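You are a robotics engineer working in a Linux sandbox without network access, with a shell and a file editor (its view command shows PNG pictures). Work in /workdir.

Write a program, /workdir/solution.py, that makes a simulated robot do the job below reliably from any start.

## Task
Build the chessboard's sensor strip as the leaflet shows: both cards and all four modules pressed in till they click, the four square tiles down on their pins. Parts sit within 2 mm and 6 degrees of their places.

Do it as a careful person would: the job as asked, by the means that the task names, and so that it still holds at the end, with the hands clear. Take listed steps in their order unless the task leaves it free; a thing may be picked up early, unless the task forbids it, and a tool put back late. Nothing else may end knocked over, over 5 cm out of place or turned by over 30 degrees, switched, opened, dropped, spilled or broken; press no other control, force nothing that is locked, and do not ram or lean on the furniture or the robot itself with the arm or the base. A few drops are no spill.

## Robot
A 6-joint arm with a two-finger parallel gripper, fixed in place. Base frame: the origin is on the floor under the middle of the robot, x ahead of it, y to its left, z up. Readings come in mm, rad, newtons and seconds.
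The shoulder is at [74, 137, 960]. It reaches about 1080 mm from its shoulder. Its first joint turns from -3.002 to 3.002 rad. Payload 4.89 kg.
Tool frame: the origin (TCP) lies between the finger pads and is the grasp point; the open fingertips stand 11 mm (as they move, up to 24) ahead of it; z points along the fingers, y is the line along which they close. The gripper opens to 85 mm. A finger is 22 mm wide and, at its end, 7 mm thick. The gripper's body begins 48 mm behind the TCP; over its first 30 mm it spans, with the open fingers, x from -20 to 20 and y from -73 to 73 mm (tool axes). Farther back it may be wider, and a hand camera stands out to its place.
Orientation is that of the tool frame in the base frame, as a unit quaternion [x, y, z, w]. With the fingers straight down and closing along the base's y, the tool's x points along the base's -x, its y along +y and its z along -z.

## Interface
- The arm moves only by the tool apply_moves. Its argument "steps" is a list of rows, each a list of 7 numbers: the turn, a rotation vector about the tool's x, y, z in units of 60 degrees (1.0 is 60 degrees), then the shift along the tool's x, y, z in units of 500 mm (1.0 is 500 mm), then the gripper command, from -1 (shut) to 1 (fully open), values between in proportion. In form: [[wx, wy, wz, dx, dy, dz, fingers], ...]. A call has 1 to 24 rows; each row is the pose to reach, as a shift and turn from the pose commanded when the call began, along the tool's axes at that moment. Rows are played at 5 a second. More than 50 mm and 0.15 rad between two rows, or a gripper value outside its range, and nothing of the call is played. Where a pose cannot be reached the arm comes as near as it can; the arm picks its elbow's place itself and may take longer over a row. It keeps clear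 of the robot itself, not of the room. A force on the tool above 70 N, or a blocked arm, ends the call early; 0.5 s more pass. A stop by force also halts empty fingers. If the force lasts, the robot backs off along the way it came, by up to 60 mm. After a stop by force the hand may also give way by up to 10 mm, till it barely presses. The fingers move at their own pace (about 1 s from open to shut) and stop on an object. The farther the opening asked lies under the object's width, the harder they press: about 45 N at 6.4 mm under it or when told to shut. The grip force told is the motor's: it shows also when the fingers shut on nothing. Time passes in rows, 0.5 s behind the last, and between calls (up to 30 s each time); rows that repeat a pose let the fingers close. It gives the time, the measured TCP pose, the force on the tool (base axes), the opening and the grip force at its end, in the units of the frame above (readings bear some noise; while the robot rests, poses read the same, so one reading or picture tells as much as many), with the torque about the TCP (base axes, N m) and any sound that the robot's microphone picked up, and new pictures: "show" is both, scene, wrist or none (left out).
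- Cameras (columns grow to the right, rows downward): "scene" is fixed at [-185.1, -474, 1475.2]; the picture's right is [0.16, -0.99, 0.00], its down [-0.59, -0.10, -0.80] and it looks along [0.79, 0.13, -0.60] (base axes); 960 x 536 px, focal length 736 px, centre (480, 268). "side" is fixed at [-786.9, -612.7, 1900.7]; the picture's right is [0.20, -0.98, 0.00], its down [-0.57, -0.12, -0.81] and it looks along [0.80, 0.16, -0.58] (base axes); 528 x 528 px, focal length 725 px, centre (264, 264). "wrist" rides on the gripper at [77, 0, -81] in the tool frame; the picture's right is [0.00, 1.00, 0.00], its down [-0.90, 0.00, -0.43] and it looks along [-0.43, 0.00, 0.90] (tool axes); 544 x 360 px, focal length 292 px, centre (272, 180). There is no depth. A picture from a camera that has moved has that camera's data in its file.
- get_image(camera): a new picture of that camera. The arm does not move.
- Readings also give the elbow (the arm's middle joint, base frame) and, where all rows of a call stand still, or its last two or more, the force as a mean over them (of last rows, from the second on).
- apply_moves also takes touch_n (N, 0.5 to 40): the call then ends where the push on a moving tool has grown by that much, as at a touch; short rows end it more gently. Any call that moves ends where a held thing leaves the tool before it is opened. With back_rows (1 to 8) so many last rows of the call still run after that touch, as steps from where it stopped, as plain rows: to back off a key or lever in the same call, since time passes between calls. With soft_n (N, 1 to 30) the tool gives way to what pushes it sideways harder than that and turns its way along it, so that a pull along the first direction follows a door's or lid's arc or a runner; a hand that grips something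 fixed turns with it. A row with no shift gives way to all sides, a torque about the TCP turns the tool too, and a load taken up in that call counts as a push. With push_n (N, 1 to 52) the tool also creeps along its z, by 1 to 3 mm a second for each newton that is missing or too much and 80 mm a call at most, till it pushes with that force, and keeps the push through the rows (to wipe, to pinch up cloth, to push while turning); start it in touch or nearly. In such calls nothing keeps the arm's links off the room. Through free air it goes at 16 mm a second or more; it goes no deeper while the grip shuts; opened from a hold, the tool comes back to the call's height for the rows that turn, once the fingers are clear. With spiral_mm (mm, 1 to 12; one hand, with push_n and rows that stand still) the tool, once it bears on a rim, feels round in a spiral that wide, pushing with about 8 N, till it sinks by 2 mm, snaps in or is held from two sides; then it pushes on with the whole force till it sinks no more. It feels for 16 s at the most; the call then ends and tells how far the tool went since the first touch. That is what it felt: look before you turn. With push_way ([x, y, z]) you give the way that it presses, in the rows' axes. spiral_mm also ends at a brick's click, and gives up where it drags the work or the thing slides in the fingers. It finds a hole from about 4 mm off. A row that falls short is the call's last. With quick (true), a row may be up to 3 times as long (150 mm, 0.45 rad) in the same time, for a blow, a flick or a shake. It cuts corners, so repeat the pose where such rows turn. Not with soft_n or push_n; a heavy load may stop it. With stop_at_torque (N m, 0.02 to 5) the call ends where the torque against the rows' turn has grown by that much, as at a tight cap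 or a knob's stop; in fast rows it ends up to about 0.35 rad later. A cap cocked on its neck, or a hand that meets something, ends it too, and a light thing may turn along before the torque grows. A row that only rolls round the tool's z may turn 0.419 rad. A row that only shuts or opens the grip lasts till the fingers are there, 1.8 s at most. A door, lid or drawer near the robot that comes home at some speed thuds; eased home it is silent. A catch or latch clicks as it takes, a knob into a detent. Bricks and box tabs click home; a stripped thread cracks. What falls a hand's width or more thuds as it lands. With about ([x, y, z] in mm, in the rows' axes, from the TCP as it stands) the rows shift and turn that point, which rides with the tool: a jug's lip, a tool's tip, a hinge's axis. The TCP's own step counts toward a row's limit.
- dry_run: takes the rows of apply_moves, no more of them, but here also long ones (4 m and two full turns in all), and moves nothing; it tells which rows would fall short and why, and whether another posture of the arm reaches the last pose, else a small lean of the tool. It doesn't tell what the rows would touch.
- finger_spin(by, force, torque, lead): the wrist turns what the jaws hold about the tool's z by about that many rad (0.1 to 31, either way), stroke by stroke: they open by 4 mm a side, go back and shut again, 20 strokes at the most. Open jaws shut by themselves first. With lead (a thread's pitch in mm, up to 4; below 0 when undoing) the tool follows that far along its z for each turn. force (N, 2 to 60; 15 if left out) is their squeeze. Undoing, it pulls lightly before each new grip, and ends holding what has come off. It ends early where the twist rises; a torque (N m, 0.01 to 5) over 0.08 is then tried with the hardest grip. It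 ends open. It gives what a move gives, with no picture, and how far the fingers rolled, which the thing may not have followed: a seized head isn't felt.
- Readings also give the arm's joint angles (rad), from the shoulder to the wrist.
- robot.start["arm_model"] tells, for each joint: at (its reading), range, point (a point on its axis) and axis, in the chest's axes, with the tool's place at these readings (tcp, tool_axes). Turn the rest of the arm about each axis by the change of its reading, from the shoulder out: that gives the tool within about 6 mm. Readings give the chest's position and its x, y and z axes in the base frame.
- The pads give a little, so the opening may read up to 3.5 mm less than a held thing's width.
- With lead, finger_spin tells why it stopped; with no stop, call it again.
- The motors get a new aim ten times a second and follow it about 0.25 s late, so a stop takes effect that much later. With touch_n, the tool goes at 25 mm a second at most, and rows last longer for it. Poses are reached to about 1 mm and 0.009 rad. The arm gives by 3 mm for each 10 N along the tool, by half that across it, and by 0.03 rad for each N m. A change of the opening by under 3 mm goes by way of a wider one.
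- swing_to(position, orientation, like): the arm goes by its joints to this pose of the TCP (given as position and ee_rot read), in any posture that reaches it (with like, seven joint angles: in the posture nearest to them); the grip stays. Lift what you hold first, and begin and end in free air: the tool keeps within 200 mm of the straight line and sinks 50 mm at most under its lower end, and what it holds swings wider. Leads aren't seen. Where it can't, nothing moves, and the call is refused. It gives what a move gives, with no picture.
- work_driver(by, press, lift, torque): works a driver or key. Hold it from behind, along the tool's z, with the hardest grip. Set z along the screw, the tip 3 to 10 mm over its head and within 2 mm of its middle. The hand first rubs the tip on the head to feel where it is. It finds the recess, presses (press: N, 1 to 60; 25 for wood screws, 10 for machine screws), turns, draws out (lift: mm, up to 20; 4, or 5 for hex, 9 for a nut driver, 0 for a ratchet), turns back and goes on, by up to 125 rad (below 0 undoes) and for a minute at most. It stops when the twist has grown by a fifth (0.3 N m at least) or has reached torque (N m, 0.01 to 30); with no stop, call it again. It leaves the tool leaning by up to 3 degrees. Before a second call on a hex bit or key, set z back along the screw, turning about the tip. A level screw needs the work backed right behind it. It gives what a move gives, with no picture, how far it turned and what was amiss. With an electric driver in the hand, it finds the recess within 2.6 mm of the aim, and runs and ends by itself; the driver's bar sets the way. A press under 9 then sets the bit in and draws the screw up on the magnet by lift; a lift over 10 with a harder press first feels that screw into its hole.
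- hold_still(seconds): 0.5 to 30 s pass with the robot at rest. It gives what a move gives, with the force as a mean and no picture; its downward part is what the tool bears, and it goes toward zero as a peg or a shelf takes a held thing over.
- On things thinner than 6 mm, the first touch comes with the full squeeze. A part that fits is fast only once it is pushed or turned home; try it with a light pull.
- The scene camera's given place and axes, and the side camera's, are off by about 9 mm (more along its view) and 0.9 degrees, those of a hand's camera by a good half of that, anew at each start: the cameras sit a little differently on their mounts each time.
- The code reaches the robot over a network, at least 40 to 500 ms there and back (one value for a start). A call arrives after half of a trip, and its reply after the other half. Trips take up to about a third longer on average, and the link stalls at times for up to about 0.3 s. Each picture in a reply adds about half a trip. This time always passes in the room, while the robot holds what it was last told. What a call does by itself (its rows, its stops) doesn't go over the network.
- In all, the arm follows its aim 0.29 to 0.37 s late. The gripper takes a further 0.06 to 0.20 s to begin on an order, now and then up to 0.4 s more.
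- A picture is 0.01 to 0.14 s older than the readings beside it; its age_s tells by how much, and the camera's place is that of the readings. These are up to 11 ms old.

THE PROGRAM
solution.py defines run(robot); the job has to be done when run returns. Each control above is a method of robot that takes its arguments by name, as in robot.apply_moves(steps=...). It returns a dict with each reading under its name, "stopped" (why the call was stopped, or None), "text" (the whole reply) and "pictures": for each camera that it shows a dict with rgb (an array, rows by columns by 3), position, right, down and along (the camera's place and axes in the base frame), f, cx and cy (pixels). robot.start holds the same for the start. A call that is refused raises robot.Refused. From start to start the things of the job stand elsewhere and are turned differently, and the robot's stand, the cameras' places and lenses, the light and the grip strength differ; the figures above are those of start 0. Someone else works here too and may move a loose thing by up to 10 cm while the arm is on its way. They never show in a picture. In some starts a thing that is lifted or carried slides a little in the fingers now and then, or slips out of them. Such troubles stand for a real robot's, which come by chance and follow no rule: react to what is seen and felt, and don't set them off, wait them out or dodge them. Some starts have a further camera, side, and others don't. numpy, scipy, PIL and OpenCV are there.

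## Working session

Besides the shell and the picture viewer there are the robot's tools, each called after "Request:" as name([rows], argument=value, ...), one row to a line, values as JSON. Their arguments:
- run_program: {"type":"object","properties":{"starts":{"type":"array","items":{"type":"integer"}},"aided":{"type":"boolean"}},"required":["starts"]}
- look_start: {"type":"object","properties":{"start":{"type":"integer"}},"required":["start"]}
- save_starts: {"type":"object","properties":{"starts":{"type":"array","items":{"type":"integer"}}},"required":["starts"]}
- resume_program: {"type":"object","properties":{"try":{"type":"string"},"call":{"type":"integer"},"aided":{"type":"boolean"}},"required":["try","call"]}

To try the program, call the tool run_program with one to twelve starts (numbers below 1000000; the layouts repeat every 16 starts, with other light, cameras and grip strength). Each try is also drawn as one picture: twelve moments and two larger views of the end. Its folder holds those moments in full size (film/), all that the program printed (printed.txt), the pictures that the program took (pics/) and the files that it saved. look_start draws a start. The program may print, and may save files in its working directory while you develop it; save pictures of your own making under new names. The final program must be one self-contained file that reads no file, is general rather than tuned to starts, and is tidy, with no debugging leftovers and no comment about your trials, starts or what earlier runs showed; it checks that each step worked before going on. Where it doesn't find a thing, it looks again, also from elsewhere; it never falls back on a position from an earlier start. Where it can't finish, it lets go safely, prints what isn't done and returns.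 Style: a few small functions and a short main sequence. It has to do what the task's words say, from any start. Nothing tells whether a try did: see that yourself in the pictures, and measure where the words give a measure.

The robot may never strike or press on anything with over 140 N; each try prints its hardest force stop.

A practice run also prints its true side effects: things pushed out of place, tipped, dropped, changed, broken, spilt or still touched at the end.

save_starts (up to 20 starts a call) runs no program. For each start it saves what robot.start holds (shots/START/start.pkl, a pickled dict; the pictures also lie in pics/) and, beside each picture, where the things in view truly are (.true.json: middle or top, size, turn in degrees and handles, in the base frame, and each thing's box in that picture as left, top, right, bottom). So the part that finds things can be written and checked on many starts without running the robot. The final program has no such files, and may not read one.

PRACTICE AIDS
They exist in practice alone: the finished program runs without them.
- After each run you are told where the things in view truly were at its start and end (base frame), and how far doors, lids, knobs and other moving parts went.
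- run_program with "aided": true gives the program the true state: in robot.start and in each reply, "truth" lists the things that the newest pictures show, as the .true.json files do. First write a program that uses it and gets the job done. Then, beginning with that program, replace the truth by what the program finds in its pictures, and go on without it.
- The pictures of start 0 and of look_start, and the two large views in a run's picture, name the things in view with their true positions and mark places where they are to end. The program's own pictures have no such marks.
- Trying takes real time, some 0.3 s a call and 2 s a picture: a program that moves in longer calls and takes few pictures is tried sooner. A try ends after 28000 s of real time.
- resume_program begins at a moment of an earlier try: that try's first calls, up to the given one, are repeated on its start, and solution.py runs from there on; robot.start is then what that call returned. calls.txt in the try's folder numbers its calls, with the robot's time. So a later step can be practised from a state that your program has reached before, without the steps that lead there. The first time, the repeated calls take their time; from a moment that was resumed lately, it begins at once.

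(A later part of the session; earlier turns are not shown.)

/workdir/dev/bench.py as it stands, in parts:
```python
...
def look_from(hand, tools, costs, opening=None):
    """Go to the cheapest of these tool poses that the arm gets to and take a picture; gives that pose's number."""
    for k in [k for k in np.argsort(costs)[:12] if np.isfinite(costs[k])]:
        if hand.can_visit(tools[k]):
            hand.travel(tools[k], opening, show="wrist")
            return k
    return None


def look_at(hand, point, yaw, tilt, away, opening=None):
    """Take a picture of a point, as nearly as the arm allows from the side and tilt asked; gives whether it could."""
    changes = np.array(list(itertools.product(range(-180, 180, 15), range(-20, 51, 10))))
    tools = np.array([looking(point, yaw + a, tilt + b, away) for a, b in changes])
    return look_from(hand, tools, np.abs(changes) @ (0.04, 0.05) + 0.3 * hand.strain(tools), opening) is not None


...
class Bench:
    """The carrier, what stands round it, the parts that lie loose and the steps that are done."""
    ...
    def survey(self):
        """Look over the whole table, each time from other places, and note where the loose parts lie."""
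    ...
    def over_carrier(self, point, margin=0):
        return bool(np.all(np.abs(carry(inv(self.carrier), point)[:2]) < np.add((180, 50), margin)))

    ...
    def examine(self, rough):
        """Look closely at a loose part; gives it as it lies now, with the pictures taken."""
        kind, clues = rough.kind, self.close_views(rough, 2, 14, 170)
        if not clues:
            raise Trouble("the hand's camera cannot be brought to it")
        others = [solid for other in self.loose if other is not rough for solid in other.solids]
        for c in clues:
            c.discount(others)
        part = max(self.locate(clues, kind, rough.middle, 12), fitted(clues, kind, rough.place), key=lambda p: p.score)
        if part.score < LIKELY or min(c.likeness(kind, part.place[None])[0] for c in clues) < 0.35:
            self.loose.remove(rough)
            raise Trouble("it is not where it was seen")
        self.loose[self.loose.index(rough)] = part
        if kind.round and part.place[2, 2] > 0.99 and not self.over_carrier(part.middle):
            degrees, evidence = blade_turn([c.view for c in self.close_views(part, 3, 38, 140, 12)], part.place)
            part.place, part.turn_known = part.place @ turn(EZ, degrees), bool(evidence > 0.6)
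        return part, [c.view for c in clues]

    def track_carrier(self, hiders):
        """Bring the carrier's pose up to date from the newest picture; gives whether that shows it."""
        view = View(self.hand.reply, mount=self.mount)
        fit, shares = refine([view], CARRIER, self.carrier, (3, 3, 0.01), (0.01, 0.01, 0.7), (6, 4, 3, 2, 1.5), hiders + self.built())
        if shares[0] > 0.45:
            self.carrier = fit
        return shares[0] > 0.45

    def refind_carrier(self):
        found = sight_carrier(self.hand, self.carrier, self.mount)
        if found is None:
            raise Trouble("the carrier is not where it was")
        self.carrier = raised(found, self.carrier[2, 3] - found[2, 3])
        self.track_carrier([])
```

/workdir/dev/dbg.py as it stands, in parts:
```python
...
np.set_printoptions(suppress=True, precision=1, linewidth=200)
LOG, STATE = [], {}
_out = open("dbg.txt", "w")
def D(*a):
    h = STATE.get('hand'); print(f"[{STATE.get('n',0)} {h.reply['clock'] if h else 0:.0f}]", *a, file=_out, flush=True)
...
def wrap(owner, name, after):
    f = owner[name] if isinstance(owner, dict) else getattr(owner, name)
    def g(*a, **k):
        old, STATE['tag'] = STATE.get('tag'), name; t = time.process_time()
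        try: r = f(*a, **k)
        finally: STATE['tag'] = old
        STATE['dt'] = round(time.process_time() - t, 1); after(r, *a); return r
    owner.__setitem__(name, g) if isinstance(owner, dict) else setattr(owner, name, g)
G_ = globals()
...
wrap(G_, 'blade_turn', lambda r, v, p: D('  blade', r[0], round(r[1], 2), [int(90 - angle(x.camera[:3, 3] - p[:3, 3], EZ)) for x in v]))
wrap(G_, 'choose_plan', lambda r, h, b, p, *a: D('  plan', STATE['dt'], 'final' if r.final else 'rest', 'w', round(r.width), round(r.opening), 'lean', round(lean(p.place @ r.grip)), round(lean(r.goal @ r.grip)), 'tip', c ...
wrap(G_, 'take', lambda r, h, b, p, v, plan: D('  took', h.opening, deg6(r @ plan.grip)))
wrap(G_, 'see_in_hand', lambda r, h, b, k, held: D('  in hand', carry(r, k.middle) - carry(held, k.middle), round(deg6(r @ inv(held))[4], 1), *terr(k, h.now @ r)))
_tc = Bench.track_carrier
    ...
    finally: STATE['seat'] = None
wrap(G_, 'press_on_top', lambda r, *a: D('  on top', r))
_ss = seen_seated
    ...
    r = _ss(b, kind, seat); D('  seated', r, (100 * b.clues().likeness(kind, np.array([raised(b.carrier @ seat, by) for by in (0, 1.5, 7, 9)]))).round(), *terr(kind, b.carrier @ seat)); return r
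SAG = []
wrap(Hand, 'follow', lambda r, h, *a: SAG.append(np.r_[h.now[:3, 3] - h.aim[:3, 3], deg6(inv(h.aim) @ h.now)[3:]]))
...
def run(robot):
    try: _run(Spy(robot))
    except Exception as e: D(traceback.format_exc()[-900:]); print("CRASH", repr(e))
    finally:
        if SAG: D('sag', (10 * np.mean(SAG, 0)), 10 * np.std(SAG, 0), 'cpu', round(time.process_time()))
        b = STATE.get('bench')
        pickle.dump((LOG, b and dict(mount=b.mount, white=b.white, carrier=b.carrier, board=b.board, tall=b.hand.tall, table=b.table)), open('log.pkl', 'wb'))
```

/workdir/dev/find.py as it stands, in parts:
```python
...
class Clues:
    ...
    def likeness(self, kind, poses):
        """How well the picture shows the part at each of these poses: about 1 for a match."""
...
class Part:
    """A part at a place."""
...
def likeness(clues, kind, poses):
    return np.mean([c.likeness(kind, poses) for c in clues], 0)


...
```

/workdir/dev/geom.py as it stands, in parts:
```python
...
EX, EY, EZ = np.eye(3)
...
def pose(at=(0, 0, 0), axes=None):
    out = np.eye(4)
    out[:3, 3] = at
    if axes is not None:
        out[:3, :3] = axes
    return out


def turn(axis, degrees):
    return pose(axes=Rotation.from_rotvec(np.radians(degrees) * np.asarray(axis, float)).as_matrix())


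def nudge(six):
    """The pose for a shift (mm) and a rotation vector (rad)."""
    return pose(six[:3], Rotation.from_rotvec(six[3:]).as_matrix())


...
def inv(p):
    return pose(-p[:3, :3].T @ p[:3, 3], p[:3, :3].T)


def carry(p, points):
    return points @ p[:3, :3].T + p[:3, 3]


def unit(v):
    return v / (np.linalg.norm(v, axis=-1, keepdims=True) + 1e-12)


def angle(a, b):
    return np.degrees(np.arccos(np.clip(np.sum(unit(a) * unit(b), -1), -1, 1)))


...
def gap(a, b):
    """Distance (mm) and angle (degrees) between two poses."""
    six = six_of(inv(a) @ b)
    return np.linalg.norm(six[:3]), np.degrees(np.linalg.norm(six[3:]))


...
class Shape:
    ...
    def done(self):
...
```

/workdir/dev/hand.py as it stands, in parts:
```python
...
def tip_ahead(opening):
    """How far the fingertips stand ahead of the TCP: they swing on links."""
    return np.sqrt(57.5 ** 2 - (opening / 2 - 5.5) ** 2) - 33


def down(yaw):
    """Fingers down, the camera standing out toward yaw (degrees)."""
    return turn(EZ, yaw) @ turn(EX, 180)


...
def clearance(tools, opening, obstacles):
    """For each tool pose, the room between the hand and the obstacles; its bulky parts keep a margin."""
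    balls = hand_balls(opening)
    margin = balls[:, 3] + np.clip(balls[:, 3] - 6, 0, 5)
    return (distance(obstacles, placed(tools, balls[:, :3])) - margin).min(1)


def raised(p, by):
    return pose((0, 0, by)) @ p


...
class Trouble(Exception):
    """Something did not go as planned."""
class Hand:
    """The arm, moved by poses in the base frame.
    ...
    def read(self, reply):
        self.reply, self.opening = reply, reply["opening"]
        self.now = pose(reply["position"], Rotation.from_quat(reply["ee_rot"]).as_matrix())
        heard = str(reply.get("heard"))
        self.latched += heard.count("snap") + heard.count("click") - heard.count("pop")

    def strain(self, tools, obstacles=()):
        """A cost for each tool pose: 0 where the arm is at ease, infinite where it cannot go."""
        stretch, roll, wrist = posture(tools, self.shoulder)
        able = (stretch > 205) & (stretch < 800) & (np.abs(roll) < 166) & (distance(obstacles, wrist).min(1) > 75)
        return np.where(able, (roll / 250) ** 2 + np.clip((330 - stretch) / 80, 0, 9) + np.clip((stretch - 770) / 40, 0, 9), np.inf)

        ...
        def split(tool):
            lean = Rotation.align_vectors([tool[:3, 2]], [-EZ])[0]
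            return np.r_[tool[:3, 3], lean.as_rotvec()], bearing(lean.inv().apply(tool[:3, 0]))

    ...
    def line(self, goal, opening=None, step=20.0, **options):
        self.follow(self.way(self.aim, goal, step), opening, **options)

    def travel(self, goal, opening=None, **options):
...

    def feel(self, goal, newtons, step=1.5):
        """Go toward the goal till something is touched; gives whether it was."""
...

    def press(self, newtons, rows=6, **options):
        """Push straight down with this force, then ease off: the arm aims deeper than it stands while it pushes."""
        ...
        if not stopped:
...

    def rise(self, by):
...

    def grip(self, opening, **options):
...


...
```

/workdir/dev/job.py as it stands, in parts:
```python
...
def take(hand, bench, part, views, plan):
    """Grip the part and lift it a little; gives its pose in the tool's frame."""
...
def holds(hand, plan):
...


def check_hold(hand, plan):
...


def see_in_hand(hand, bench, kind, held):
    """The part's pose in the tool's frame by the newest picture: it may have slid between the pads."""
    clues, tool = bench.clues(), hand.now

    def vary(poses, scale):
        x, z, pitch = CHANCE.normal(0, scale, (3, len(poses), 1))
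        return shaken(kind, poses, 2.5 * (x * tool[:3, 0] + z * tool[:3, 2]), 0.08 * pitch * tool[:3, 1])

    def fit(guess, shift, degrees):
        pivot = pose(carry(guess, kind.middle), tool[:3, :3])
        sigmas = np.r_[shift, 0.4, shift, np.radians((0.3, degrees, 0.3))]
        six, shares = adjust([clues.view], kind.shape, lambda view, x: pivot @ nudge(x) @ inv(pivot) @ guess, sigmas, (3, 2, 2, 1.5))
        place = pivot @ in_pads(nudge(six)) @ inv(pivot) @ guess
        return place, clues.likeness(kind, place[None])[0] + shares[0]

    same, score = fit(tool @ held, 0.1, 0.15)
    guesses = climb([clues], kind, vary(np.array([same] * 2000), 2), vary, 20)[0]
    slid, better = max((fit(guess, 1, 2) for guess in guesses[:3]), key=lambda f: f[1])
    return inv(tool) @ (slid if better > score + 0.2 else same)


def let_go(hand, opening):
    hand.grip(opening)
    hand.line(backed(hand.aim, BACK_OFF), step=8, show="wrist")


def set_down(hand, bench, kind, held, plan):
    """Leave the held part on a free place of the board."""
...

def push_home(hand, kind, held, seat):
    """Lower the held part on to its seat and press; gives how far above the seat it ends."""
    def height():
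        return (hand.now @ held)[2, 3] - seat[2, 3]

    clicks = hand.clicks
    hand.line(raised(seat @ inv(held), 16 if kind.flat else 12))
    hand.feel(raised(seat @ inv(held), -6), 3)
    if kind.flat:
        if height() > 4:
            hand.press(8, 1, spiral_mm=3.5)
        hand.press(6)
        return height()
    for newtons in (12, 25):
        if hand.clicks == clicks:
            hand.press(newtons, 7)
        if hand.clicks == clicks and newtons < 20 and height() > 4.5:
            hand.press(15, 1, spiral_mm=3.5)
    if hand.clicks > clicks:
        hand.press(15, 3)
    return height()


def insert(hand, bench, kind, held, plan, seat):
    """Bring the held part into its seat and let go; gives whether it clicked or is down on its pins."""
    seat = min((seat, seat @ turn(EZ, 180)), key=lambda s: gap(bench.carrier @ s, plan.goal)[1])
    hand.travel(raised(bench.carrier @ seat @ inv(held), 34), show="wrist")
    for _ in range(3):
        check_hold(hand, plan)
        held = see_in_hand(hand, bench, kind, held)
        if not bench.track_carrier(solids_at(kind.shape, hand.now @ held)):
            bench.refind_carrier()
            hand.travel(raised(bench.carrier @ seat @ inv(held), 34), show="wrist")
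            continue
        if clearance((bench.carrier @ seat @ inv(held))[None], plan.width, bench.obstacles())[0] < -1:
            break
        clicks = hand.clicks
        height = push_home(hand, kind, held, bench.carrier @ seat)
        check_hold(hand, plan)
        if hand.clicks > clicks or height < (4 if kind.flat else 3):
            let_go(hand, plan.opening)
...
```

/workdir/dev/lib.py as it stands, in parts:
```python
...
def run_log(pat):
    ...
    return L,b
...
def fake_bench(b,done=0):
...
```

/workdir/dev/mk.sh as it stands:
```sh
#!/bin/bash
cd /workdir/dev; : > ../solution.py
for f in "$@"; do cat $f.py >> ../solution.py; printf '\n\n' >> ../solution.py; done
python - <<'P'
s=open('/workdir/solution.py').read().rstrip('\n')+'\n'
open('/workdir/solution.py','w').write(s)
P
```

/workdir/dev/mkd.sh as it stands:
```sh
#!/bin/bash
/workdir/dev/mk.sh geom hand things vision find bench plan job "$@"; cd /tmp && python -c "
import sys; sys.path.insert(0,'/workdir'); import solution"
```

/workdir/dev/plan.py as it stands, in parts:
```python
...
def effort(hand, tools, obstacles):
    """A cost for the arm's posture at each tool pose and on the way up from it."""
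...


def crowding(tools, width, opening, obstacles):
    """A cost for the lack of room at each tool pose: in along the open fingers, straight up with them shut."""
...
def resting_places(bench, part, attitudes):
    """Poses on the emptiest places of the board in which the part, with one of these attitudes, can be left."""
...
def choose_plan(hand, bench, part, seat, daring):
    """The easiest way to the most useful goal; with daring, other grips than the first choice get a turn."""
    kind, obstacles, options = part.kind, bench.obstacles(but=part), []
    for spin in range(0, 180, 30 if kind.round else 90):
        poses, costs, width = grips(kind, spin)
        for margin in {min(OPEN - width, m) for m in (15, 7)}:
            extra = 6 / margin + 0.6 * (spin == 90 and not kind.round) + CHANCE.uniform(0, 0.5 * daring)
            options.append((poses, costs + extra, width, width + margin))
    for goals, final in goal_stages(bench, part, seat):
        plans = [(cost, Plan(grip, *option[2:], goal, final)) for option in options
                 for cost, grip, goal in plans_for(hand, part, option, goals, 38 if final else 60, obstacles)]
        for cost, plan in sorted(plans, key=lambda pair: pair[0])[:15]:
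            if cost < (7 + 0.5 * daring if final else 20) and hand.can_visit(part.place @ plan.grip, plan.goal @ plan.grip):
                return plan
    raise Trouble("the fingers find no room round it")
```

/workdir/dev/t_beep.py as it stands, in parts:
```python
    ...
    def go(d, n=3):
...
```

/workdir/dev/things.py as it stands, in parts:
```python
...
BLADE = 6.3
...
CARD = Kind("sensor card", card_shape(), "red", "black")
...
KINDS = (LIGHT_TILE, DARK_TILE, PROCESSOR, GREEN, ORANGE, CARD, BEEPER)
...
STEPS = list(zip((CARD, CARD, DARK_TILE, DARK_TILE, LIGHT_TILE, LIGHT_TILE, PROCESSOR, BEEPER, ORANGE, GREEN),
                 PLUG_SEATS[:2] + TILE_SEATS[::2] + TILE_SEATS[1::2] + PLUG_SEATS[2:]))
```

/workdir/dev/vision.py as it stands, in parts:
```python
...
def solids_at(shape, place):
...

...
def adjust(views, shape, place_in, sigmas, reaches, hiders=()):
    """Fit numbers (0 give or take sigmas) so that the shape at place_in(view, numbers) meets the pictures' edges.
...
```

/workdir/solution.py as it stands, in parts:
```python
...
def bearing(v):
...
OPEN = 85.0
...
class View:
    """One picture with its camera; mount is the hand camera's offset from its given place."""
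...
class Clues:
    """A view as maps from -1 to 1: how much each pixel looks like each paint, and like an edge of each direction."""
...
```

```bash
cd /workdir/dev; cp job.py job_old.txt; python - <<'E'
s=open('job.py').read()
a=s.index('def see_in_hand'); b=s.index('def let_go')
s=s[:a]+'''def see_in_hand(hand, bench, kind, held):
    """The part's pose in the tool's frame by the newest picture: it may have slid up or down between the pads."""
    clues, place, across = bench.clues(), hand.now @ held, hand.now[:3, 1]
    upward = unit(EZ - across * across[2])
    pivot = pose(carry(place, kind.middle), np.c_[np.cross(across, upward), across, upward])

    def fit(slide, leeway):
        def slid(six):
            return pivot @ pose((0, 0, slide)) @ nudge(six) @ inv(pivot) @ place

        sigmas = np.r_[0.25, 0.4, 0.3 * leeway, np.radians((0.3, 0.4 * leeway, 0.3))]
        six, shares = adjust([clues.view], kind.shape, lambda view, x: slid(x), sigmas, (3, 2, 2, 1.5))
        return slid(six * (0, 0, 1, 0, 1, 0)), clues.likeness(kind, slid(six)[None])[0] + shares[0]

    moved, score = max((fit(slide, 4) for slide in range(-14, 9, 2)), key=lambda pair: pair[1])
    shift, degrees = gap(moved, place)
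    return inv(hand.now) @ moved if score > fit(0, 1)[1] + 0.15 and (shift > 2 or degrees > 3) else held


'''+s[b:]
a=s.index('def push_home')
s=s[:a]+'''def push_home(hand, kind, held, seat):
    """Lower the held part into its seat and press; gives whether it is deep enough to be let go.

    The beeper is only set into its socket's mouth: once free, it turns itself square."""
    def height():
        return (hand.now @ held)[2, 3] - seat[2, 3]

    latched = hand.latched
    hand.line(raised(seat @ inv(held), 16 if kind.flat else 12))
    hand.feel(raised(seat @ inv(held), 3.5 if kind.round else -6), 3)
    if kind.round:
        return height() < BLADE + 2.5
    if kind.flat:
        if height() > 4:
            hand.press(8, 1, spiral_mm=3.5)
        hand.press(6)
        return height() < 4
    if hand.latched <= latched:
        hand.press(12, 7)
    if hand.latched <= latched and height() > 4.5:
        hand.press(15, 1, spiral_mm=3.5)
    return hand.latched > latched or height() < 3


def insert(hand, bench, kind, held, plan, seat):
    """Bring the held part into its seat and let go."""
    seat = min((seat, seat @ turn(EZ, 180)), key=lambda s: gap(bench.carrier @ s, plan.goal)[1])
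    for _ in range(4):
        hand.travel(raised(bench.carrier @ seat @ inv(held), 34), show="wrist")
        check_hold(hand, plan)
        held = see_in_hand(hand, bench, kind, held)
        if not bench.track_carrier(solids_at(kind.shape, hand.now @ held)):
            bench.refind_carrier()
            continue
        if clearance((bench.carrier @ seat @ inv(held))[None], plan.width, bench.obstacles())[0] < -1:
            break
        deep = push_home(hand, kind, held, bench.carrier @ seat)
        check_hold(hand, plan)
        if deep:
            return let_go(hand, plan.opening)
        hand.rise(20)
    raise Trouble("it would not go in")


def put_aside(hand, bench, kind, held, plan):
    """Leave a part that could not be put in on the board."""
    places, obstacles = resting_places(bench, Part(kind, hand.now @ held), [plan.goal]), bench.obstacles()
    tools = places @ inv(held)
    plan.goal = places[np.argmin(effort(hand, tools, obstacles) + crowding(tools, plan.width, plan.opening, obstacles))]
    set_down(hand, bench, kind, held, plan)


def move(hand, bench, part, views, plan, seat):
    """Carry a part to its seat or its resting place, as planned."""
    held = take(hand, bench, part, views, plan)
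    try:
        if plan.final:
            insert(hand, bench, part.kind, held, plan, seat)
        else:
            set_down(hand, bench, part.kind, held, plan)
    except Trouble:
        if holds(hand, plan) and hand.asked < plan.width:
            put_aside(hand, bench, part.kind, held, plan)
        raise


def make_room(hand, bench, part, daring):
    """Carry a close neighbour of a part that cannot be gripped to a free place."""
    others = sorted((other for other in bench.loose if other is not part), key=lambda other: gap(other.place, part.place)[0])
    for other in [other for other in others if gap(other.place, part.place)[0] < 110]:
        other, views = bench.examine(other)
        plan = choose_plan(hand, bench, other, None, daring)
        if plan:
            return move(hand, bench, other, views, plan, None)
    raise Trouble("the fingers find no room round it")


def sits_in(part, seat):
    """Whether a part is in its seat, or a press from above would bring it there."""
    offset = carry(inv(seat), part.place[:3, 3])
    turned = min(gap(part.place, seat @ turn(EZ, half))[1] for half in (0, 180))
    return np.linalg.norm(offset[:2]) < 2.5 and offset[2] < 4 and (angle(part.place[:3, 2], EZ) if part.kind.round else turned) < 7


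def press_on_top(hand, kind, seat):
    """Press a part that sits in its seat with the shut fingertips; gives whether it clicked or is right down."""
    tools = np.array([seat @ pose((0, 0, kind.crown + tip_ahead(0))) @ down(yaw) for yaw in (0, 180)])
    tool, latched = tools[hand.strain(tools).argmin()], hand.latched
    hand.travel(raised(tool, 14), 0)
    hand.feel(raised(tool, -3), 3)
    for newtons in (8,) if kind.flat else (20, 40):
        if hand.latched <= latched:
            hand.press(newtons, 10)
    height = hand.now[2, 3] - tool[2, 3]
    hand.rise(10)
    return hand.latched > latched or height < (2 if kind.flat else 1)


def seen_seated(bench, kind, seat):
    """Whether the newest picture shows the part in its seat, and not standing above it."""
    bench.track_carrier(solids_at(kind.shape, bench.carrier @ seat))
    marks = bench.clues().likeness(kind, np.array([raised(bench.carrier @ seat, by) for by in (0, 1.5, 7, 9)]))
    return marks[:2].max() > max(0.35, marks[2:].max())


def attempt(hand, bench, kind, seat, number):
    """One go at a step: bring a part of that kind into its seat, or into a better position for that."""
    parts = sorted((part for part in bench.loose if part.kind is kind), key=lambda part: -part.score)
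    if not parts:
        raise Trouble("none is to be seen")
    at_seat = [part for part in parts if gap(part.place, bench.carrier @ seat)[0] < 30]
    part, views = bench.examine((at_seat or parts[number // 2 % len(parts):])[0])
    if sits_in(part, bench.carrier @ seat) and press_on_top(hand, kind, bench.carrier @ seat):
        bench.loose.remove(part)
        return True
    plan = choose_plan(hand, bench, part, bench.carrier @ seat, number)
    if plan is None:
        make_room(hand, bench, part, number)
        return False
    latched = hand.latched
    move(hand, bench, part, views, plan, seat)
    if not plan.final:
        return False
    if seen_seated(bench, kind, seat) and (kind.flat or hand.latched > latched):
        return True
    bench.loose.append(Part(kind, bench.carrier @ seat))
    return False


def secure(hand, bench):
    """If fewer latches were heard to shut than plugs are in, press each plug that is still uncovered."""
    plugs = [(kind, seat) for kind, seat in bench.done if not kind.flat]
    if hand.latched < len(plugs):
        tiled = len(plugs) < len(bench.done)
        for kind, seat in plugs:
            if not (tiled and kind is CARD):
                press_on_top(hand, kind, bench.carrier @ seat)
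    hand.latched = len(plugs)


def get_clear(hand):
    """Lower whatever is still in the fingers till it rests, let go of it, and rise."""
    if hand.opening > hand.asked + 4:
        hand.feel(raised(hand.aim, -250), 3, 5.0)
        hand.grip(hand.opening + 10)
    hand.rise(40)


def do_step(hand, bench, kind, seat):
    """Try a step till it has worked; after any trouble, look over the table anew."""
    lost_track = False
    for number in range(12):
        try:
            if lost_track:
                get_clear(hand)
                bench.survey()
            lost_track = False
            if attempt(hand, bench, kind, seat, number):
                bench.done.append((kind, seat))
                return True
        except (Trouble, hand.robot.Refused) as trouble:
            print(f"{kind.name}: {trouble}")
            lost_track = True
    return False


def run(robot):
    hand, left = Hand(robot), list(STEPS)
    try:
        bench = Bench(hand)
        while left and do_step(hand, bench, *left[0]):
            secure(hand, bench)
            left.pop(0)
    except (Trouble, robot.Refused) as trouble:
        print(trouble)
    get_clear(hand)
    hand.rise(80)
    print("not done: " + ", ".join(kind.name for kind, _ in left) if left else "the sensor strip is built")
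'''
open('job.py','w').write(s)
s=open('plan.py').read()
s=s.replace('''    raise Trouble("the fingers find no room round it")''','''    return None''').replace('"""The easiest way to the most useful goal; with','"""The easiest way to the most useful goal, if there is any; with')
open('plan.py','w').write(s)
s=open('bench.py').read()
s=s.replace('''        if kind.round and part.place[2, 2] > 0.99 and not self.over_carrier(part.middle):
            degrees''','''        if kind.round and part.place[2, 2] > 0.99 and self.over_carrier(part.middle):
            part.turn_known = False
        elif kind.round and part.place[2, 2] > 0.99:
            degrees''')
open('bench.py','w').write(s)
s=open('dbg.py').read()
s=s.replace("lambda r, h, b, p, *a: D('  plan', STATE['dt'],","lambda r, h, b, p, *a: D('  plan NONE', STATE['dt']) if r is None else D('  plan', STATE['dt'],")
s=s.replace("wrap(G_, 'press_on_top', lambda r, *a: D('  on top', r))","""_pt = press_on_top
def press_on_top(hand, kind, seat):
    STATE['seat'] = (pose((0, 0, kind.crown + tip_ahead(0))) @ down(0), seat)
    try: r = _pt(hand, kind, seat)
    finally: STATE['seat'] = None
    D('  on top', r, kind.name, hand.latched); return r""")
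s=s.replace("STATE['seat'] = (pose((0, 0, kind.crown + tip_ahead(0))) @ down(0), seat)","STATE['seat'] = (inv(pose((0, 0, kind.crown + tip_ahead(0))) @ down(0)), seat)")
s=s.replace("lambda r, h, b, k, held: D('  in hand',","lambda r, h, b, k, held: (HELD.append((STATE['n'], k.name, held, r)), D)[1]('  in hand',").replace("LOG, STATE = [], {}","LOG, STATE, HELD = [], {}, []").replace("table=b.table)","table=b.table, held=HELD)")
open('dbg.py','w').write(s)
E
cat > t_hand.py <<'E'
from lib import *
# in-hand fit against truth, with made-up slides of the prior
KN={k.name:k for k in KINDS}
rng=np.random.default_rng(0)
for pat in sys.argv[1:]:
    L,b=run_log(pat); B=fake_bench(b)
    txt=open(sorted(glob.glob(f'/workdir/runs/{pat}/dbg.txt'))[-1]).read().split('\n')
    kind=None; todo={}
    for l in txt:
        if '== examine' in l: kind=[k for k in KINDS if k.name in l][0]
        if 'in hand' in l: todo[int(l[1:].split()[0])]=(kind,l)
    for n,t,r in L:
        if n not in todo: continue
        kind,l=todo[n]
        B.hand.reply=r; B.hand.now=pose(r['position'],Rotation.from_quat(r['ee_rot']).as_matrix())
        q=min([q for q in r['truth'] if q['name']==kind.name],key=lambda q:np.linalg.norm(B.hand.now[:3,3]-q['centre']))
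        if q['tilt']>3: continue
        lo,hi=kind.corners.min(0),kind.corners.max(0)
        P=pose(q['centre'])@turn(EZ,q['yaw'])@pose(-(lo+hi)/2)
        if kind.flat:
            c=B.clues(); P=max((P,P@turn(EZ,90)),key=lambda p:c.likeness(kind,p[None])[0])
        out=[]
        t0=time.process_time()
        for s in (0,0,3,6,9):
            held=inv(B.hand.now)@pose(np.r_[rng.normal(0,.3,2),s+rng.normal(0,.3)])@P
            got=B.hand.now@see_in_hand(B.hand,B,kind,held)
            e=carry(got,kind.middle)-carry(P,kind.middle)
            out.append('%5.1f/%3.1f'%(e[2],angle(got[:3,2],EZ)))
        print(pat[-7:],n,kind.name[:6],q['tilt'],*out,round(time.process_time()-t0,1))
E
(python t_hand.py 015_start4 015_start2 014_start1 > /tmp/a.txt &  python t_hand.py 015_start10 015_start13 015_start7 > /tmp/b.txt; wait); cat /tmp/a.txt /tmp/b.txt
```

```text
_start4 35 sensor 1   0.2/0.0   0.1/0.0   0.1/0.0   1.0/0.8   1.2/1.0 2.1
_start4 52 sensor 2  -0.1/0.0  -0.0/0.0   0.3/0.0  -0.0/0.2   0.5/0.1 2.5
_start4 69 dark s 1  -0.0/0.0   0.1/0.0   0.8/0.4   1.1/0.7   0.4/0.1 2.2
_start4 84 dark s 1   0.6/0.0   0.1/0.0   1.1/0.4   1.0/0.4   1.0/0.4 2.1
_start4 101 light  0   0.5/0.0  -0.1/0.0   0.5/0.1   1.9/1.0   1.3/0.5 2.3
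_start4 116 light  0   0.3/0.0   0.1/0.0   0.1/0.2   0.1/0.1  -0.3/0.2 2.0
_start4 131 proces 0  -0.1/0.0   0.3/0.0   0.0/0.1  -0.1/0.2  -0.1/0.3 2.1
_start4 177 beeper 1   0.2/0.0  -0.2/0.0  -0.3/0.2  -0.3/0.6  -0.0/0.8 2.3
_start4 196 orange 1   0.0/0.0  -0.2/0.0  -1.4/1.0  -0.2/0.7  -0.9/0.4 1.9
_start4 210 orange 1   0.3/0.0   0.1/0.0  -0.7/2.0  -0.8/1.8  -1.2/1.9 2.0
_start4 227 green  1  -0.3/0.0  -0.4/0.0  -0.6/0.0  -1.1/0.2  -1.0/0.2 2.3
_start2 68 sensor 2  -0.4/0.0   0.3/0.0   0.4/1.1   0.5/0.1   0.6/1.2 2.1
_start2 87 sensor 3   0.2/0.0   0.2/0.0   3.1/0.0   0.6/2.2   1.0/1.8 2.0
_start2 104 dark s 0  -0.2/0.0  -0.2/0.0   3.2/0.0   1.5/0.5   1.8/0.8 2.0
_start2 119 dark s 0  -0.2/0.0   0.2/0.0   2.7/0.0   0.6/0.0   1.5/0.7 1.8
_start2 134 light  0  -0.0/0.0  -0.2/0.0   1.1/0.3   1.4/0.0   1.6/0.3 1.8
_start2 151 light  0   0.3/0.0   0.1/0.0   0.2/0.3  -0.5/0.8  -0.1/0.5 2.2
_start2 168 proces 1   0.0/0.0  -0.2/0.0  -1.8/0.5  -1.2/0.3  -1.8/0.6 1.9
_start2 195 beeper 0  -0.2/0.0  -2.1/0.3  -1.5/0.8  -1.0/1.4  -1.7/0.7 1.7
_start2 212 orange 1  -0.3/0.0  -0.4/0.0  -1.0/0.8  -0.8/0.9  -1.0/0.9 1.9
_start2 230 green  1   0.2/0.0  -0.0/0.0   0.6/0.6   0.6/0.3  -0.5/0.7 2.0
_start2 245 green  0  -0.1/0.0   0.1/0.0  -1.3/0.8  -0.8/1.5  -0.9/1.9 2.0
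_start1 35 sensor 2   0.2/0.0  -0.1/0.0   3.4/0.0   2.0/1.6   1.7/1.2 2.0
_start1 52 sensor 1  -0.0/0.0  -0.5/0.0   2.7/0.0   1.4/0.8   1.9/0.1 2.1
_start1 69 dark s 0   0.3/0.0  -0.3/0.0   0.3/0.2  -0.1/0.5  -0.3/0.7 1.9
_start1 89 dark s 0   0.2/0.0  -0.3/0.0  -0.6/1.1  -0.4/0.8  -0.3/0.7 1.8
_start1 105 light  0  -0.1/0.0   0.0/0.0   1.1/0.4   1.1/0.4   0.7/0.7 2.1
_start1 120 light  1   0.3/0.0   0.0/0.0   2.1/0.0   0.7/0.6   1.0/0.4 1.9
_start1 135 proces 2   0.3/0.0  -0.1/0.0   0.4/0.6   0.7/0.1   0.6/0.1 1.9
start10 69 dark s 0   0.2/0.0   0.1/0.0   0.8/0.4   0.8/0.4   0.9/0.3 3.0
start10 84 dark s 1  -0.1/0.0  -0.0/0.0   0.6/1.0   0.6/1.1   0.7/1.1 2.0
start10 99 light  0  -0.0/0.0   0.1/0.0   0.3/0.1   0.4/0.1   0.1/0.1 2.0
start10 114 light  0   0.6/0.0   0.1/0.0   0.5/0.3   0.5/0.3   0.6/0.3 2.2
start10 131 proces 0   0.5/0.0  -0.1/0.0   0.4/0.5  -0.8/0.3  -0.1/0.1 2.1
start10 154 beeper 0   0.3/0.0   0.1/0.0  -0.3/1.6  -0.4/1.6  -0.2/1.6 2.0
start10 173 orange 0   2.1/0.6   0.3/0.0   2.6/0.0   1.6/0.4   1.4/0.5 2.0
start10 191 green  1   0.2/0.0  -0.2/0.0   0.7/0.9   0.6/0.9   1.0/0.8 2.3
start13 36 sensor 3   0.0/0.0  -0.2/0.0   2.8/0.0   0.9/1.9   1.0/1.7 2.4
start13 66 sensor 0   0.3/0.0   0.1/0.0   0.7/0.6   0.9/0.5   1.1/0.4 2.2
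start13 84 dark s 0  -0.3/0.0  -0.4/0.0   0.1/0.0   0.9/0.6   0.3/0.2 2.2
start13 100 dark s 0  -0.4/0.0   0.3/0.0  -0.1/0.1  -0.0/0.0   0.1/0.0 1.8
start13 116 light  1   0.2/0.0   0.2/0.0   0.3/0.2   0.6/0.5   0.4/0.2 1.9
start13 131 light  0  -0.2/0.0  -0.2/0.0   0.1/0.6   0.5/0.1   0.2/0.4 1.8
start13 147 proces 0   1.9/1.0   0.2/0.0   2.7/0.0   2.0/1.1   1.4/0.7 1.8
start13 170 beeper 1  -0.0/0.0  -0.2/0.0   0.5/1.8  -0.1/1.5  -0.5/1.3 1.8
start13 187 orange 1   0.3/0.0   0.1/0.0   2.9/0.0   1.0/0.0   1.2/0.1 1.9
start13 204 green  1   0.0/0.0  -0.2/0.0   0.1/1.0   0.6/0.7   0.1/1.0 2.4
_start7 35 sensor 0  -0.2/0.0  -0.0/0.0  -0.1/0.7  -0.7/1.1   0.0/0.6 2.0
_start7 66 sensor 0  -0.3/0.0  -0.4/0.0   0.8/0.3   0.8/0.3   0.7/0.3 2.1
_start7 79 sensor 1   0.2/0.0  -0.0/0.0  -0.4/0.4  -0.7/0.7  -0.6/0.5 2.0
_start7 96 dark s 0  -0.1/0.0   0.1/0.0  -0.1/0.1  -0.4/0.3  -0.4/0.3 1.9
_start7 113 dark s 0   0.2/0.0  -0.1/0.0  -0.1/0.3   0.3/0.0  -0.3/0.4 1.9
_start7 129 light  1  -0.0/0.0  -0.5/0.0  -0.0/0.7  -0.0/0.7   0.1/0.6 2.0
_start7 245 light  1   0.3/0.0  -0.3/0.0  -0.0/0.1   0.2/0.1   0.3/0.1 1.9
_start7 262 proces 0   0.2/0.0  -0.3/0.0  -0.3/0.5  -0.0/0.7  -0.3/0.5 2.3
_start7 286 beeper 1  -0.1/0.0   0.0/0.0  -0.0/2.0   0.1/2.1   0.4/2.1 1.9
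_start7 303 orange 0   0.3/0.0   0.0/0.0   2.1/0.0   1.1/0.2   1.5/0.2 1.8
_start7 322 green  0   0.3/0.0  -0.1/0.0   0.6/0.5   1.0/0.1   1.0/0.0 2.0
```

```bash
cd /workdir/dev; python - <<'E'
s=open('job.py').read()
s=s.replace('''        while left and do_step(hand, bench, *left[0]):
            secure(hand, bench)
            left.pop(0)
''','''        for _ in range(len(STEPS) + 4):
            if not left or not do_step(hand, bench, *left[0]):
                break
            secure(hand, bench)
            left = left[1:] or bench.inspect()
''')
open('job.py','w').write(s)
s=open('bench.py').read()
s+='''
    def inspect(self):
        """Look over the finished strip, whose cards lie under the tiles; gives the steps that have to be done again."""
        steps, marks = self.done, np.zeros(len(self.done))
        for x in (-70, 120):
            look_at(self.hand, carry(self.carrier, np.array([x, 0, 30])), bearing(self.carrier[:3, 0]) - 90, 5, 200, OPEN)
            self.track_carrier([])
            clues = Clues(View(self.hand.reply, mount=self.mount), self.white, self.carrier)
            marks = np.maximum(marks, [kind is CARD or clues.likeness(kind, (self.carrier @ seat)[None])[0] for kind, seat in steps])
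        self.done = [step for step, mark in zip(steps, marks) if mark > 0.35]
        return [step for step, mark in zip(steps, marks) if mark <= 0.35]
'''
open('bench.py','w').write(s)
s=open('dbg.py').read()
s=s.replace("SAG = []","""wrap(Bench, 'inspect', lambda r, b: D('  inspect', [k.name for k, _ in r]))
SAG = []""")
open('dbg.py','w').write(s)
E
./mkd.sh dbg; wc ../solution.py
```

```text
 1630 10586 82278 ../solution.py
```

Request:
run_program(starts=[3,5,6,7,11,12,14,15], aided=true)

```text
start 3: the program ran to its end; ended at 473 s after 253 calls; force stops 0; side effects: none; picture: runs/017_start3/film.png
truly, at the start (base frame, mm): dark square tile middle [673.0, -192.0, 759.0], turned -56.0 degrees; light square tile middle [751.0, -554.0, 753.0], turned -44.0 degrees; dark square tile middle [815.0, -236.0, 759.0], turned -170.0 degrees; light square tile middle [622.0, -293.0, 759.0], turned -83.0 degrees; sensor card middle [575.0, -743.0, 750.0], turned 37.0 degrees; sensor card middle [319.0, -552.0, 764.0], turned -29.0 degrees; processor module middle [429.0, -397.0, 758.0], turned -44.0 degrees; beeper middle [391.0, -589.0, 763.0], turned -98.0 degrees; orange terminal block middle [370.0, -692.0, 748.0], turned -8.0 degrees; green terminal block middle [463.0, -330.0, 750.0], turned -119.0 degrees; sensor kit board middle [655.0, -407.0, 750.0], turned -135.0 degrees
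truly, at the end (base frame, mm): dark square tile middle [673.0, -192.0, 759.0], turned -56.0 degrees; light square tile middle [751.0, -554.0, 753.0], turned -44.0 degrees; dark square tile middle [815.0, -236.0, 759.0], turned -170.0 degrees; light square tile middle [622.0, -293.0, 759.0], turned -83.0 degrees; sensor card middle [641.0, -820.0, 750.0], turned 40.0 degrees; sensor card middle [774.0, -352.0, 781.0], turned 45.0 degrees; processor module middle [429.0, -397.0, 758.0], turned -44.0 degrees; beeper middle [391.0, -589.0, 763.0], turned -98.0 degrees; orange terminal block middle [370.0, -692.0, 748.0], turned -8.0 degrees; green terminal block middle [463.0, -330.0, 750.0], turned -119.0 degrees
sensor card: it has been moved
sensor card: the hand's camera cannot be brought to it
sensor card: the hand's camera cannot be brought to it
sensor card: the hand's camera cannot be brought to it
sensor card: the hand's camera cannot be brought to it
sensor card: the hand's camera cannot be brought to it
sensor card: the hand's camera cannot be brought to it
sensor card: the hand's camera cannot be brought to it
sensor card: the hand's camera cannot be brought to it
sensor card: the hand's camera cannot be brought to it
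sensor card: the hand's camera cannot be brought to it
sensor card: the hand's camera cannot be brought to it
sensor card: the hand's camera cannot be brought to it
not done: sensor card, dark square tile, dark square tile, light square tile, light square tile, processor module, beeper, orange terminal block, green terminal block

start 5: the program ran to its end; ended at 553 s after 231 calls; force stops 0; side effects: none; picture: runs/017_start5/film.png
truly, at the start (base frame, mm): dark square tile middle [762.0, -110.0, 759.0], turned -143.0 degrees; light square tile middle [608.0, -191.0, 759.0], turned 105.0 degrees; dark square tile middle [910.0, -238.0, 756.0], turned -134.0 degrees; light square tile middle [935.0, -43.0, 753.0], turned 110.0 degrees; sensor card middle [472.0, -383.0, 764.0], turned 38.0 degrees; sensor card middle [547.0, -621.0, 750.0], turned 45.0 degrees; processor module middle [565.0, -532.0, 763.0], turned 134.0 degrees; beeper middle [377.0, -276.0, 749.0], turned 57.0 degrees; orange terminal block middle [260.0, -503.0, 750.0], turned 112.0 degrees; green terminal block middle [802.0, -390.0, 750.0], turned 52.0 degrees; sensor kit board middle [620.0, -301.0, 750.0], turned -135.0 degrees; strip carrier middle [652.0, -332.0, 778.0], turned -135.0 degrees
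truly, at the end (base frame, mm): dark square tile middle [755.0, -226.0, 798.0], turned -134.0 degrees; light square tile middle [717.0, -265.0, 798.0], turned -135.0 degrees; dark square tile middle [679.0, -304.0, 798.0], turned -135.0 degrees; light square tile middle [641.0, -342.0, 798.0], turned -135.0 degrees; sensor card middle [736.0, -246.0, 781.0], turned -134.0 degrees; sensor card middle [660.0, -323.0, 781.0], turned 45.0 degrees; processor module middle [601.0, -413.0, 781.0], turned 45.0 degrees; beeper middle [562.0, -453.0, 781.0], turned 45.0 degrees; orange terminal block middle [567.0, -377.0, 782.0], turned -135.0 degrees; green terminal block middle [527.0, -417.0, 782.0], turned -135.0 degrees; strip carrier middle [650.0, -333.0, 778.0], turned -135.0 degrees; sensor kit board middle [620.0, -301.0, 750.0], turned -135.0 degrees; sensor strip leaflet middle [925.0, -472.0, 873.0], turned -130.0 degrees
the sensor strip is built

start 6: the program ran to its end; ended at 505 s after 221 calls; force stops 0; side effects: none; picture: runs/017_start6/film.png
truly, at the start (base frame, mm): dark square tile middle [672.0, -238.0, 759.0], turned -137.0 degrees; light square tile middle [759.0, -128.0, 759.0], turned 30.0 degrees; dark square tile middle [1025.0, -266.0, 756.0], turned 153.0 degrees; light square tile middle [919.0, -95.0, 759.0], turned 53.0 degrees; sensor card middle [557.0, -357.0, 764.0], turned 6.0 degrees; sensor card middle [740.0, -521.0, 764.0], turned -104.0 degrees; processor module middle [347.0, -586.0, 757.0], turned -135.0 degrees; beeper middle [606.0, -726.0, 749.0], turned 168.0 degrees; orange terminal block middle [383.0, -537.0, 764.0], turned -31.0 degrees; green terminal block middle [462.0, -341.0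, 750.0], turned -22.0 degrees; sensor kit board middle [691.0, -371.0, 750.0], turned -135.0 degrees; strip carrier middle [723.0, -403.0, 778.0], turned -135.0 degrees
truly, at the end (base frame, mm): dark square tile middle [829.0, -298.0, 798.0], turned -135.0 degrees; light square tile middle [790.0, -336.0, 798.0], turned 45.0 degrees; dark square tile middle [752.0, -375.0, 798.0], turned -135.0 degrees; light square tile middle [713.0, -412.0, 798.0], turned 45.0 degrees; sensor card middle [809.0, -317.0, 781.0], turned 45.0 degrees; sensor card middle [733.0, -393.0, 781.0], turned 45.0 degrees; processor module middle [673.0, -484.0, 781.0], turned -135.0 degrees; beeper middle [633.0, -523.0, 781.0], turned -135.0 degrees; orange terminal block middle [639.0, -447.0, 782.0], turned -135.0 degrees; green terminal block middle [599.0, -486.0, 782.0], turned -135.0 degrees; strip carrier middle [723.0, -403.0, 778.0], turned -135.0 degrees; sensor kit board middle [691.0, -371.0, 750.0], turned -135.0 degrees; sensor strip leaflet middle [1004.0, -545.0, 873.0], turned -132.0 degrees
dark square tile: it has been moved
the sensor strip is built

start 7: the program ran to its end; ended at 947 s after 422 calls; force stops 0; side effects: none; picture: runs/017_start7/film.png
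truly, at the start (base frame, mm): dark square tile middle [685.0, -74.0, 759.0], turned 86.0 degrees; light square tile middle [883.0, -42.0, 745.0], turned 125.0 degrees; dark square tile middle [407.0, -227.0, 759.0], turned 123.0 degrees; light square tile middle [775.0, 54.0, 752.0], turned 78.0 degrees; sensor card middle [210.0, -560.0, 750.0], turned 141.0 degrees; sensor card middle [366.0, -611.0, 764.0], turned -37.0 degrees; processor module middle [421.0, -540.0, 763.0], turned 18.0 degrees; beeper middle [409.0, -470.0, 763.0], turned 56.0 degrees; orange terminal block middle [307.0, -407.0, 764.0], turned 90.0 degrees; green terminal block middle [303.0, -222.0, 750.0], turned 112.0 degrees; sensor kit board middle [514.0, -265.0, 750.0], turned -135.0 degrees; strip carrier middle [546.0, -297.0, 778.0], turned -135.0 degrees; yellow duster middle [252.0, -748.0, 756.0]; wash dish middle [256.0, -750.0, 753.0], turned -135.0 degrees
truly, at the end (base frame, mm): dark square tile middle [652.0, -191.0, 798.0], turned 45.0 degrees; light square tile middle [883.0, -42.0, 745.0], turned 125.0 degrees; dark square tile middle [576.0, -268.0, 798.0], turned -135.0 degrees; light square tile middle [613.0, -230.0, 798.0], turned 45.0 degrees; sensor card middle [556.0, -287.0, 782.0], turned 45.0 degrees; sensor card middle [633.0, -211.0, 783.0], turned 45.0 degrees; processor module middle [421.0, -540.0, 763.0], turned 18.0 degrees; beeper middle [409.0, -470.0, 763.0], turned 56.0 degrees; orange terminal block middle [307.0, -407.0, 764.0], turned 90.0 degrees; green terminal block middle [303.0, -222.0, 750.0], turned 112.0 degrees; strip carrier middle [546.0, -297.0, 778.0], turned -135.0 degrees
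light square tile: a finger met something
light square tile: a finger met something
light square tile: a finger met something
light square tile: a finger met something
light square tile: a finger met something
light square tile: a finger met something
light square tile: a finger met something
light square tile: a finger met something
light square tile: a finger met something
light square tile: a finger met something
light square tile: a finger met something
light square tile: a finger met something
not done: light square tile, processor module, beeper, orange terminal block, green terminal block

start 11: the program ran to its end; ended at 528 s after 225 calls; force stops 0; side effects: none; picture: runs/017_start11/film.png
truly, at the start (base frame, mm): dark square tile middle [726.0, -362.0, 755.0], turned -101.0 degrees; light square tile middle [528.0, -233.0, 759.0], turned -107.0 degrees; dark square tile middle [462.0, -308.0, 759.0], turned -155.0 degrees; light square tile middle [677.0, -23.0, 757.0], turned -180.0 degrees; sensor card middle [427.0, -615.0, 764.0], turned -48.0 degrees; sensor card middle [347.0, -441.0, 764.0], turned -157.0 degrees; processor module middle [192.0, -414.0, 749.0], turned 38.0 degrees; beeper middle [417.0, -260.0, 763.0], turned -139.0 degrees; orange terminal block middle [276.0, -360.0, 764.0], turned -168.0 degrees; green terminal block middle [163.0, -634.0, 750.0], turned 48.0 degrees; sensor kit board middle [479.0, -371.0, 750.0], turned -135.0 degrees; strip carrier middle [511.0, -403.0, 778.0], turned -135.0 degrees
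truly, at the end (base frame, mm): dark square tile middle [616.0, -298.0, 798.0], turned 45.0 degrees; light square tile middle [501.0, -411.0, 798.0], turned -135.0 degrees; dark square tile middle [540.0, -374.0, 798.0], turned -135.0 degrees; light square tile middle [578.0, -335.0, 798.0], turned 45.0 degrees; sensor card middle [597.0, -316.0, 781.0], turned 45.0 degrees; sensor card middle [520.0, -393.0, 781.0], turned -135.0 degrees; processor module middle [461.0, -484.0, 781.0], turned 45.0 degrees; beeper middle [421.0, -523.0, 781.0], turned -135.0 degrees; orange terminal block middle [427.0, -447.0, 782.0], turned 45.0 degrees; green terminal block middle [387.0, -486.0, 782.0], turned 46.0 degrees; strip carrier middle [510.0, -403.0, 778.0], turned -135.0 degrees; sensor kit board middle [479.0, -371.0, 750.0], turned -135.0 degrees; sensor strip leaflet middle [703.0, -639.0, 873.0], turned -139.0 degrees
light square tile: it has been moved
the sensor strip is built

start 12: the program ran to its end; ended at 577 s after 218 calls; force stops 0; side effects: none; picture: runs/017_start12/film.png
truly, at the start (base frame, mm): dark square tile middle [774.0, -57.0, 759.0], turned 38.0 degrees; light square tile middle [902.0, 18.0, 745.0], turned -154.0 degrees; dark square tile middle [640.0, -110.0, 759.0], turned -71.0 degrees; light square tile middle [971.0, -63.0, 745.0], turned 59.0 degrees; sensor card middle [391.0, -530.0, 764.0], turned 39.0 degrees; sensor card middle [542.0, -660.0, 750.0], turned -25.0 degrees; processor module middle [573.0, -255.0, 763.0], turned 51.0 degrees; beeper middle [363.0, -318.0, 749.0], turned -91.0 degrees; orange terminal block middle [489.0, -237.0, 764.0], turned -51.0 degrees; green terminal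 block middle [725.0, -127.0, 764.0], turned 84.0 degrees
truly, at the end (base frame, mm): dark square tile middle [679.0, -299.0, 798.0], turned 46.0 degrees; light square tile middle [641.0, -339.0, 798.0], turned -134.0 degrees; dark square tile middle [754.0, -223.0, 798.0], turned 46.0 degrees; light square tile middle [717.0, -261.0, 798.0], turned 45.0 degrees; sensor card middle [660.0, -319.0, 781.0], turned -134.0 degrees; sensor card middle [735.0, -242.0, 781.0], turned 46.0 degrees; processor module middle [601.0, -411.0, 781.0], turned 46.0 degrees; beeper middle [562.0, -451.0, 781.0], turned -134.0 degrees; orange terminal block middle [567.0, -374.0, 782.0], turned -134.0 degrees; green terminal block middle [527.0, -414.0, 782.0], turned 46.0 degrees; strip carrier middle [649.0, -329.0, 778.0], turned -134.0 degrees; sensor kit board middle [620.0, -301.0, 750.0], turned -135.0 degrees; sensor strip leaflet middle [931.0, -468.0, 873.0], turned -128.0 degrees
the sensor strip is built

start 14: the program ran to its end; ended at 556 s after 225 calls; force stops 0; side effects: none; picture: runs/017_start14/film.png
truly, at the start (base frame, mm): dark square tile middle [818.0, -57.0, 745.0], turned -124.0 degrees; light square tile middle [684.0, -122.0, 759.0], turned 89.0 degrees; dark square tile middle [388.0, -301.0, 759.0], turned 137.0 degrees; light square tile middle [470.0, -202.0, 759.0], turned 178.0 degrees; sensor card middle [618.0, -483.0, 749.0], turned 40.0 degrees; sensor card middle [406.0, -709.0, 750.0], turned 30.0 degrees; processor module middle [506.0, -549.0, 763.0], turned 73.0 degrees; beeper middle [418.0, -544.0, 763.0], turned 30.0 degrees; orange terminal block middle [203.0, -469.0, 764.0], turned -157.0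 degrees; green terminal block middle [325.0, -362.0, 764.0], turned -83.0 degrees; sensor kit board middle [514.0, -336.0, 750.0], turned -135.0 degrees; strip carrier middle [546.0, -368.0, 778.0], turned -135.0 degrees
truly, at the end (base frame, mm): dark square tile middle [650.0, -260.0, 798.0], turned -135.0 degrees; light square tile middle [612.0, -299.0, 798.0], turned -135.0 degrees; dark square tile middle [574.0, -336.0, 798.0], turned 45.0 degrees; light square tile middle [536.0, -375.0, 798.0], turned 46.0 degrees; sensor card middle [555.0, -356.0, 781.0], turned 45.0 degrees; sensor card middle [631.0, -279.0, 781.0], turned -134.0 degrees; processor module middle [496.0, -447.0, 781.0], turned 46.0 degrees; beeper middle [457.0, -487.0, 781.0], turned 45.0 degrees; orange terminal block middle [462.0, -410.0, 782.0], turned -134.0 degrees; green terminal block middle [422.0, -450.0, 782.0], turned -135.0 degrees; strip carrier middle [545.0, -366.0, 778.0], turned -135.0 degrees; sensor kit board middle [514.0, -336.0, 750.0], turned -135.0 degrees; sensor strip leaflet middle [823.0, -479.0, 873.0], turned -136.0 degrees
processor module: it has been moved
the sensor strip is built

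start 15: the program ran to its end; ended at 604 s after 228 calls; force stops 0; side effects: none; picture: runs/017_start15/film.png
truly, at the start (base frame, mm): dark square tile middle [954.0, -134.0, 754.0], turned 128.0 degrees; light square tile middle [622.0, -28.0, 759.0], turned 41.0 degrees; dark square tile middle [749.0, -69.0, 759.0], turned 170.0 degrees; light square tile middle [551.0, -199.0, 759.0], turned -42.0 degrees; sensor card middle [676.0, -417.0, 750.0], turned 36.0 degrees; sensor card middle [412.0, -342.0, 764.0], turned 132.0 degrees; processor module middle [561.0, -478.0, 763.0], turned -94.0 degrees; beeper middle [295.0, -491.0, 763.0], turned 47.0 degrees; orange terminal block middle [439.0, -221.0, 764.0], turned -126.0 degrees; green terminal block middle [555.0, -576.0, 750.0], turned 149.0 degrees; sensor kit board middle [585.0, -265.0, 750.0], turned -135.0 degrees; strip carrier middle [617.0, -297.0, 778.0], turned -135.0 degrees
truly, at the end (base frame, mm): dark square tile middle [722.0, -191.0, 798.0], turned -135.0 degrees; light square tile middle [684.0, -229.0, 798.0], turned 45.0 degrees; dark square tile middle [646.0, -267.0, 798.0], turned -135.0 degrees; light square tile middle [607.0, -306.0, 798.0], turned 45.0 degrees; sensor card middle [703.0, -211.0, 781.0], turned 45.0 degrees; sensor card middle [627.0, -287.0, 781.0], turned -135.0 degrees; processor module middle [567.0, -378.0, 781.0], turned -135.0 degrees; beeper middle [527.0, -417.0, 781.0], turned 44.0 degrees; orange terminal block middle [533.0, -341.0, 782.0], turned -135.0 degrees; green terminal block middle [493.0, -380.0, 782.0], turned 45.0 degrees; strip carrier middle [617.0, -297.0, 778.0], turned -135.0 degrees; sensor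 kit board middle [585.0, -265.0, 750.0], turned -135.0 degrees; sensor strip leaflet middle [831.0, -503.0, 873.0], turned -131.0 degrees
green terminal block: none is to be seen
green terminal block: none is to be seen
the sensor strip is built
```

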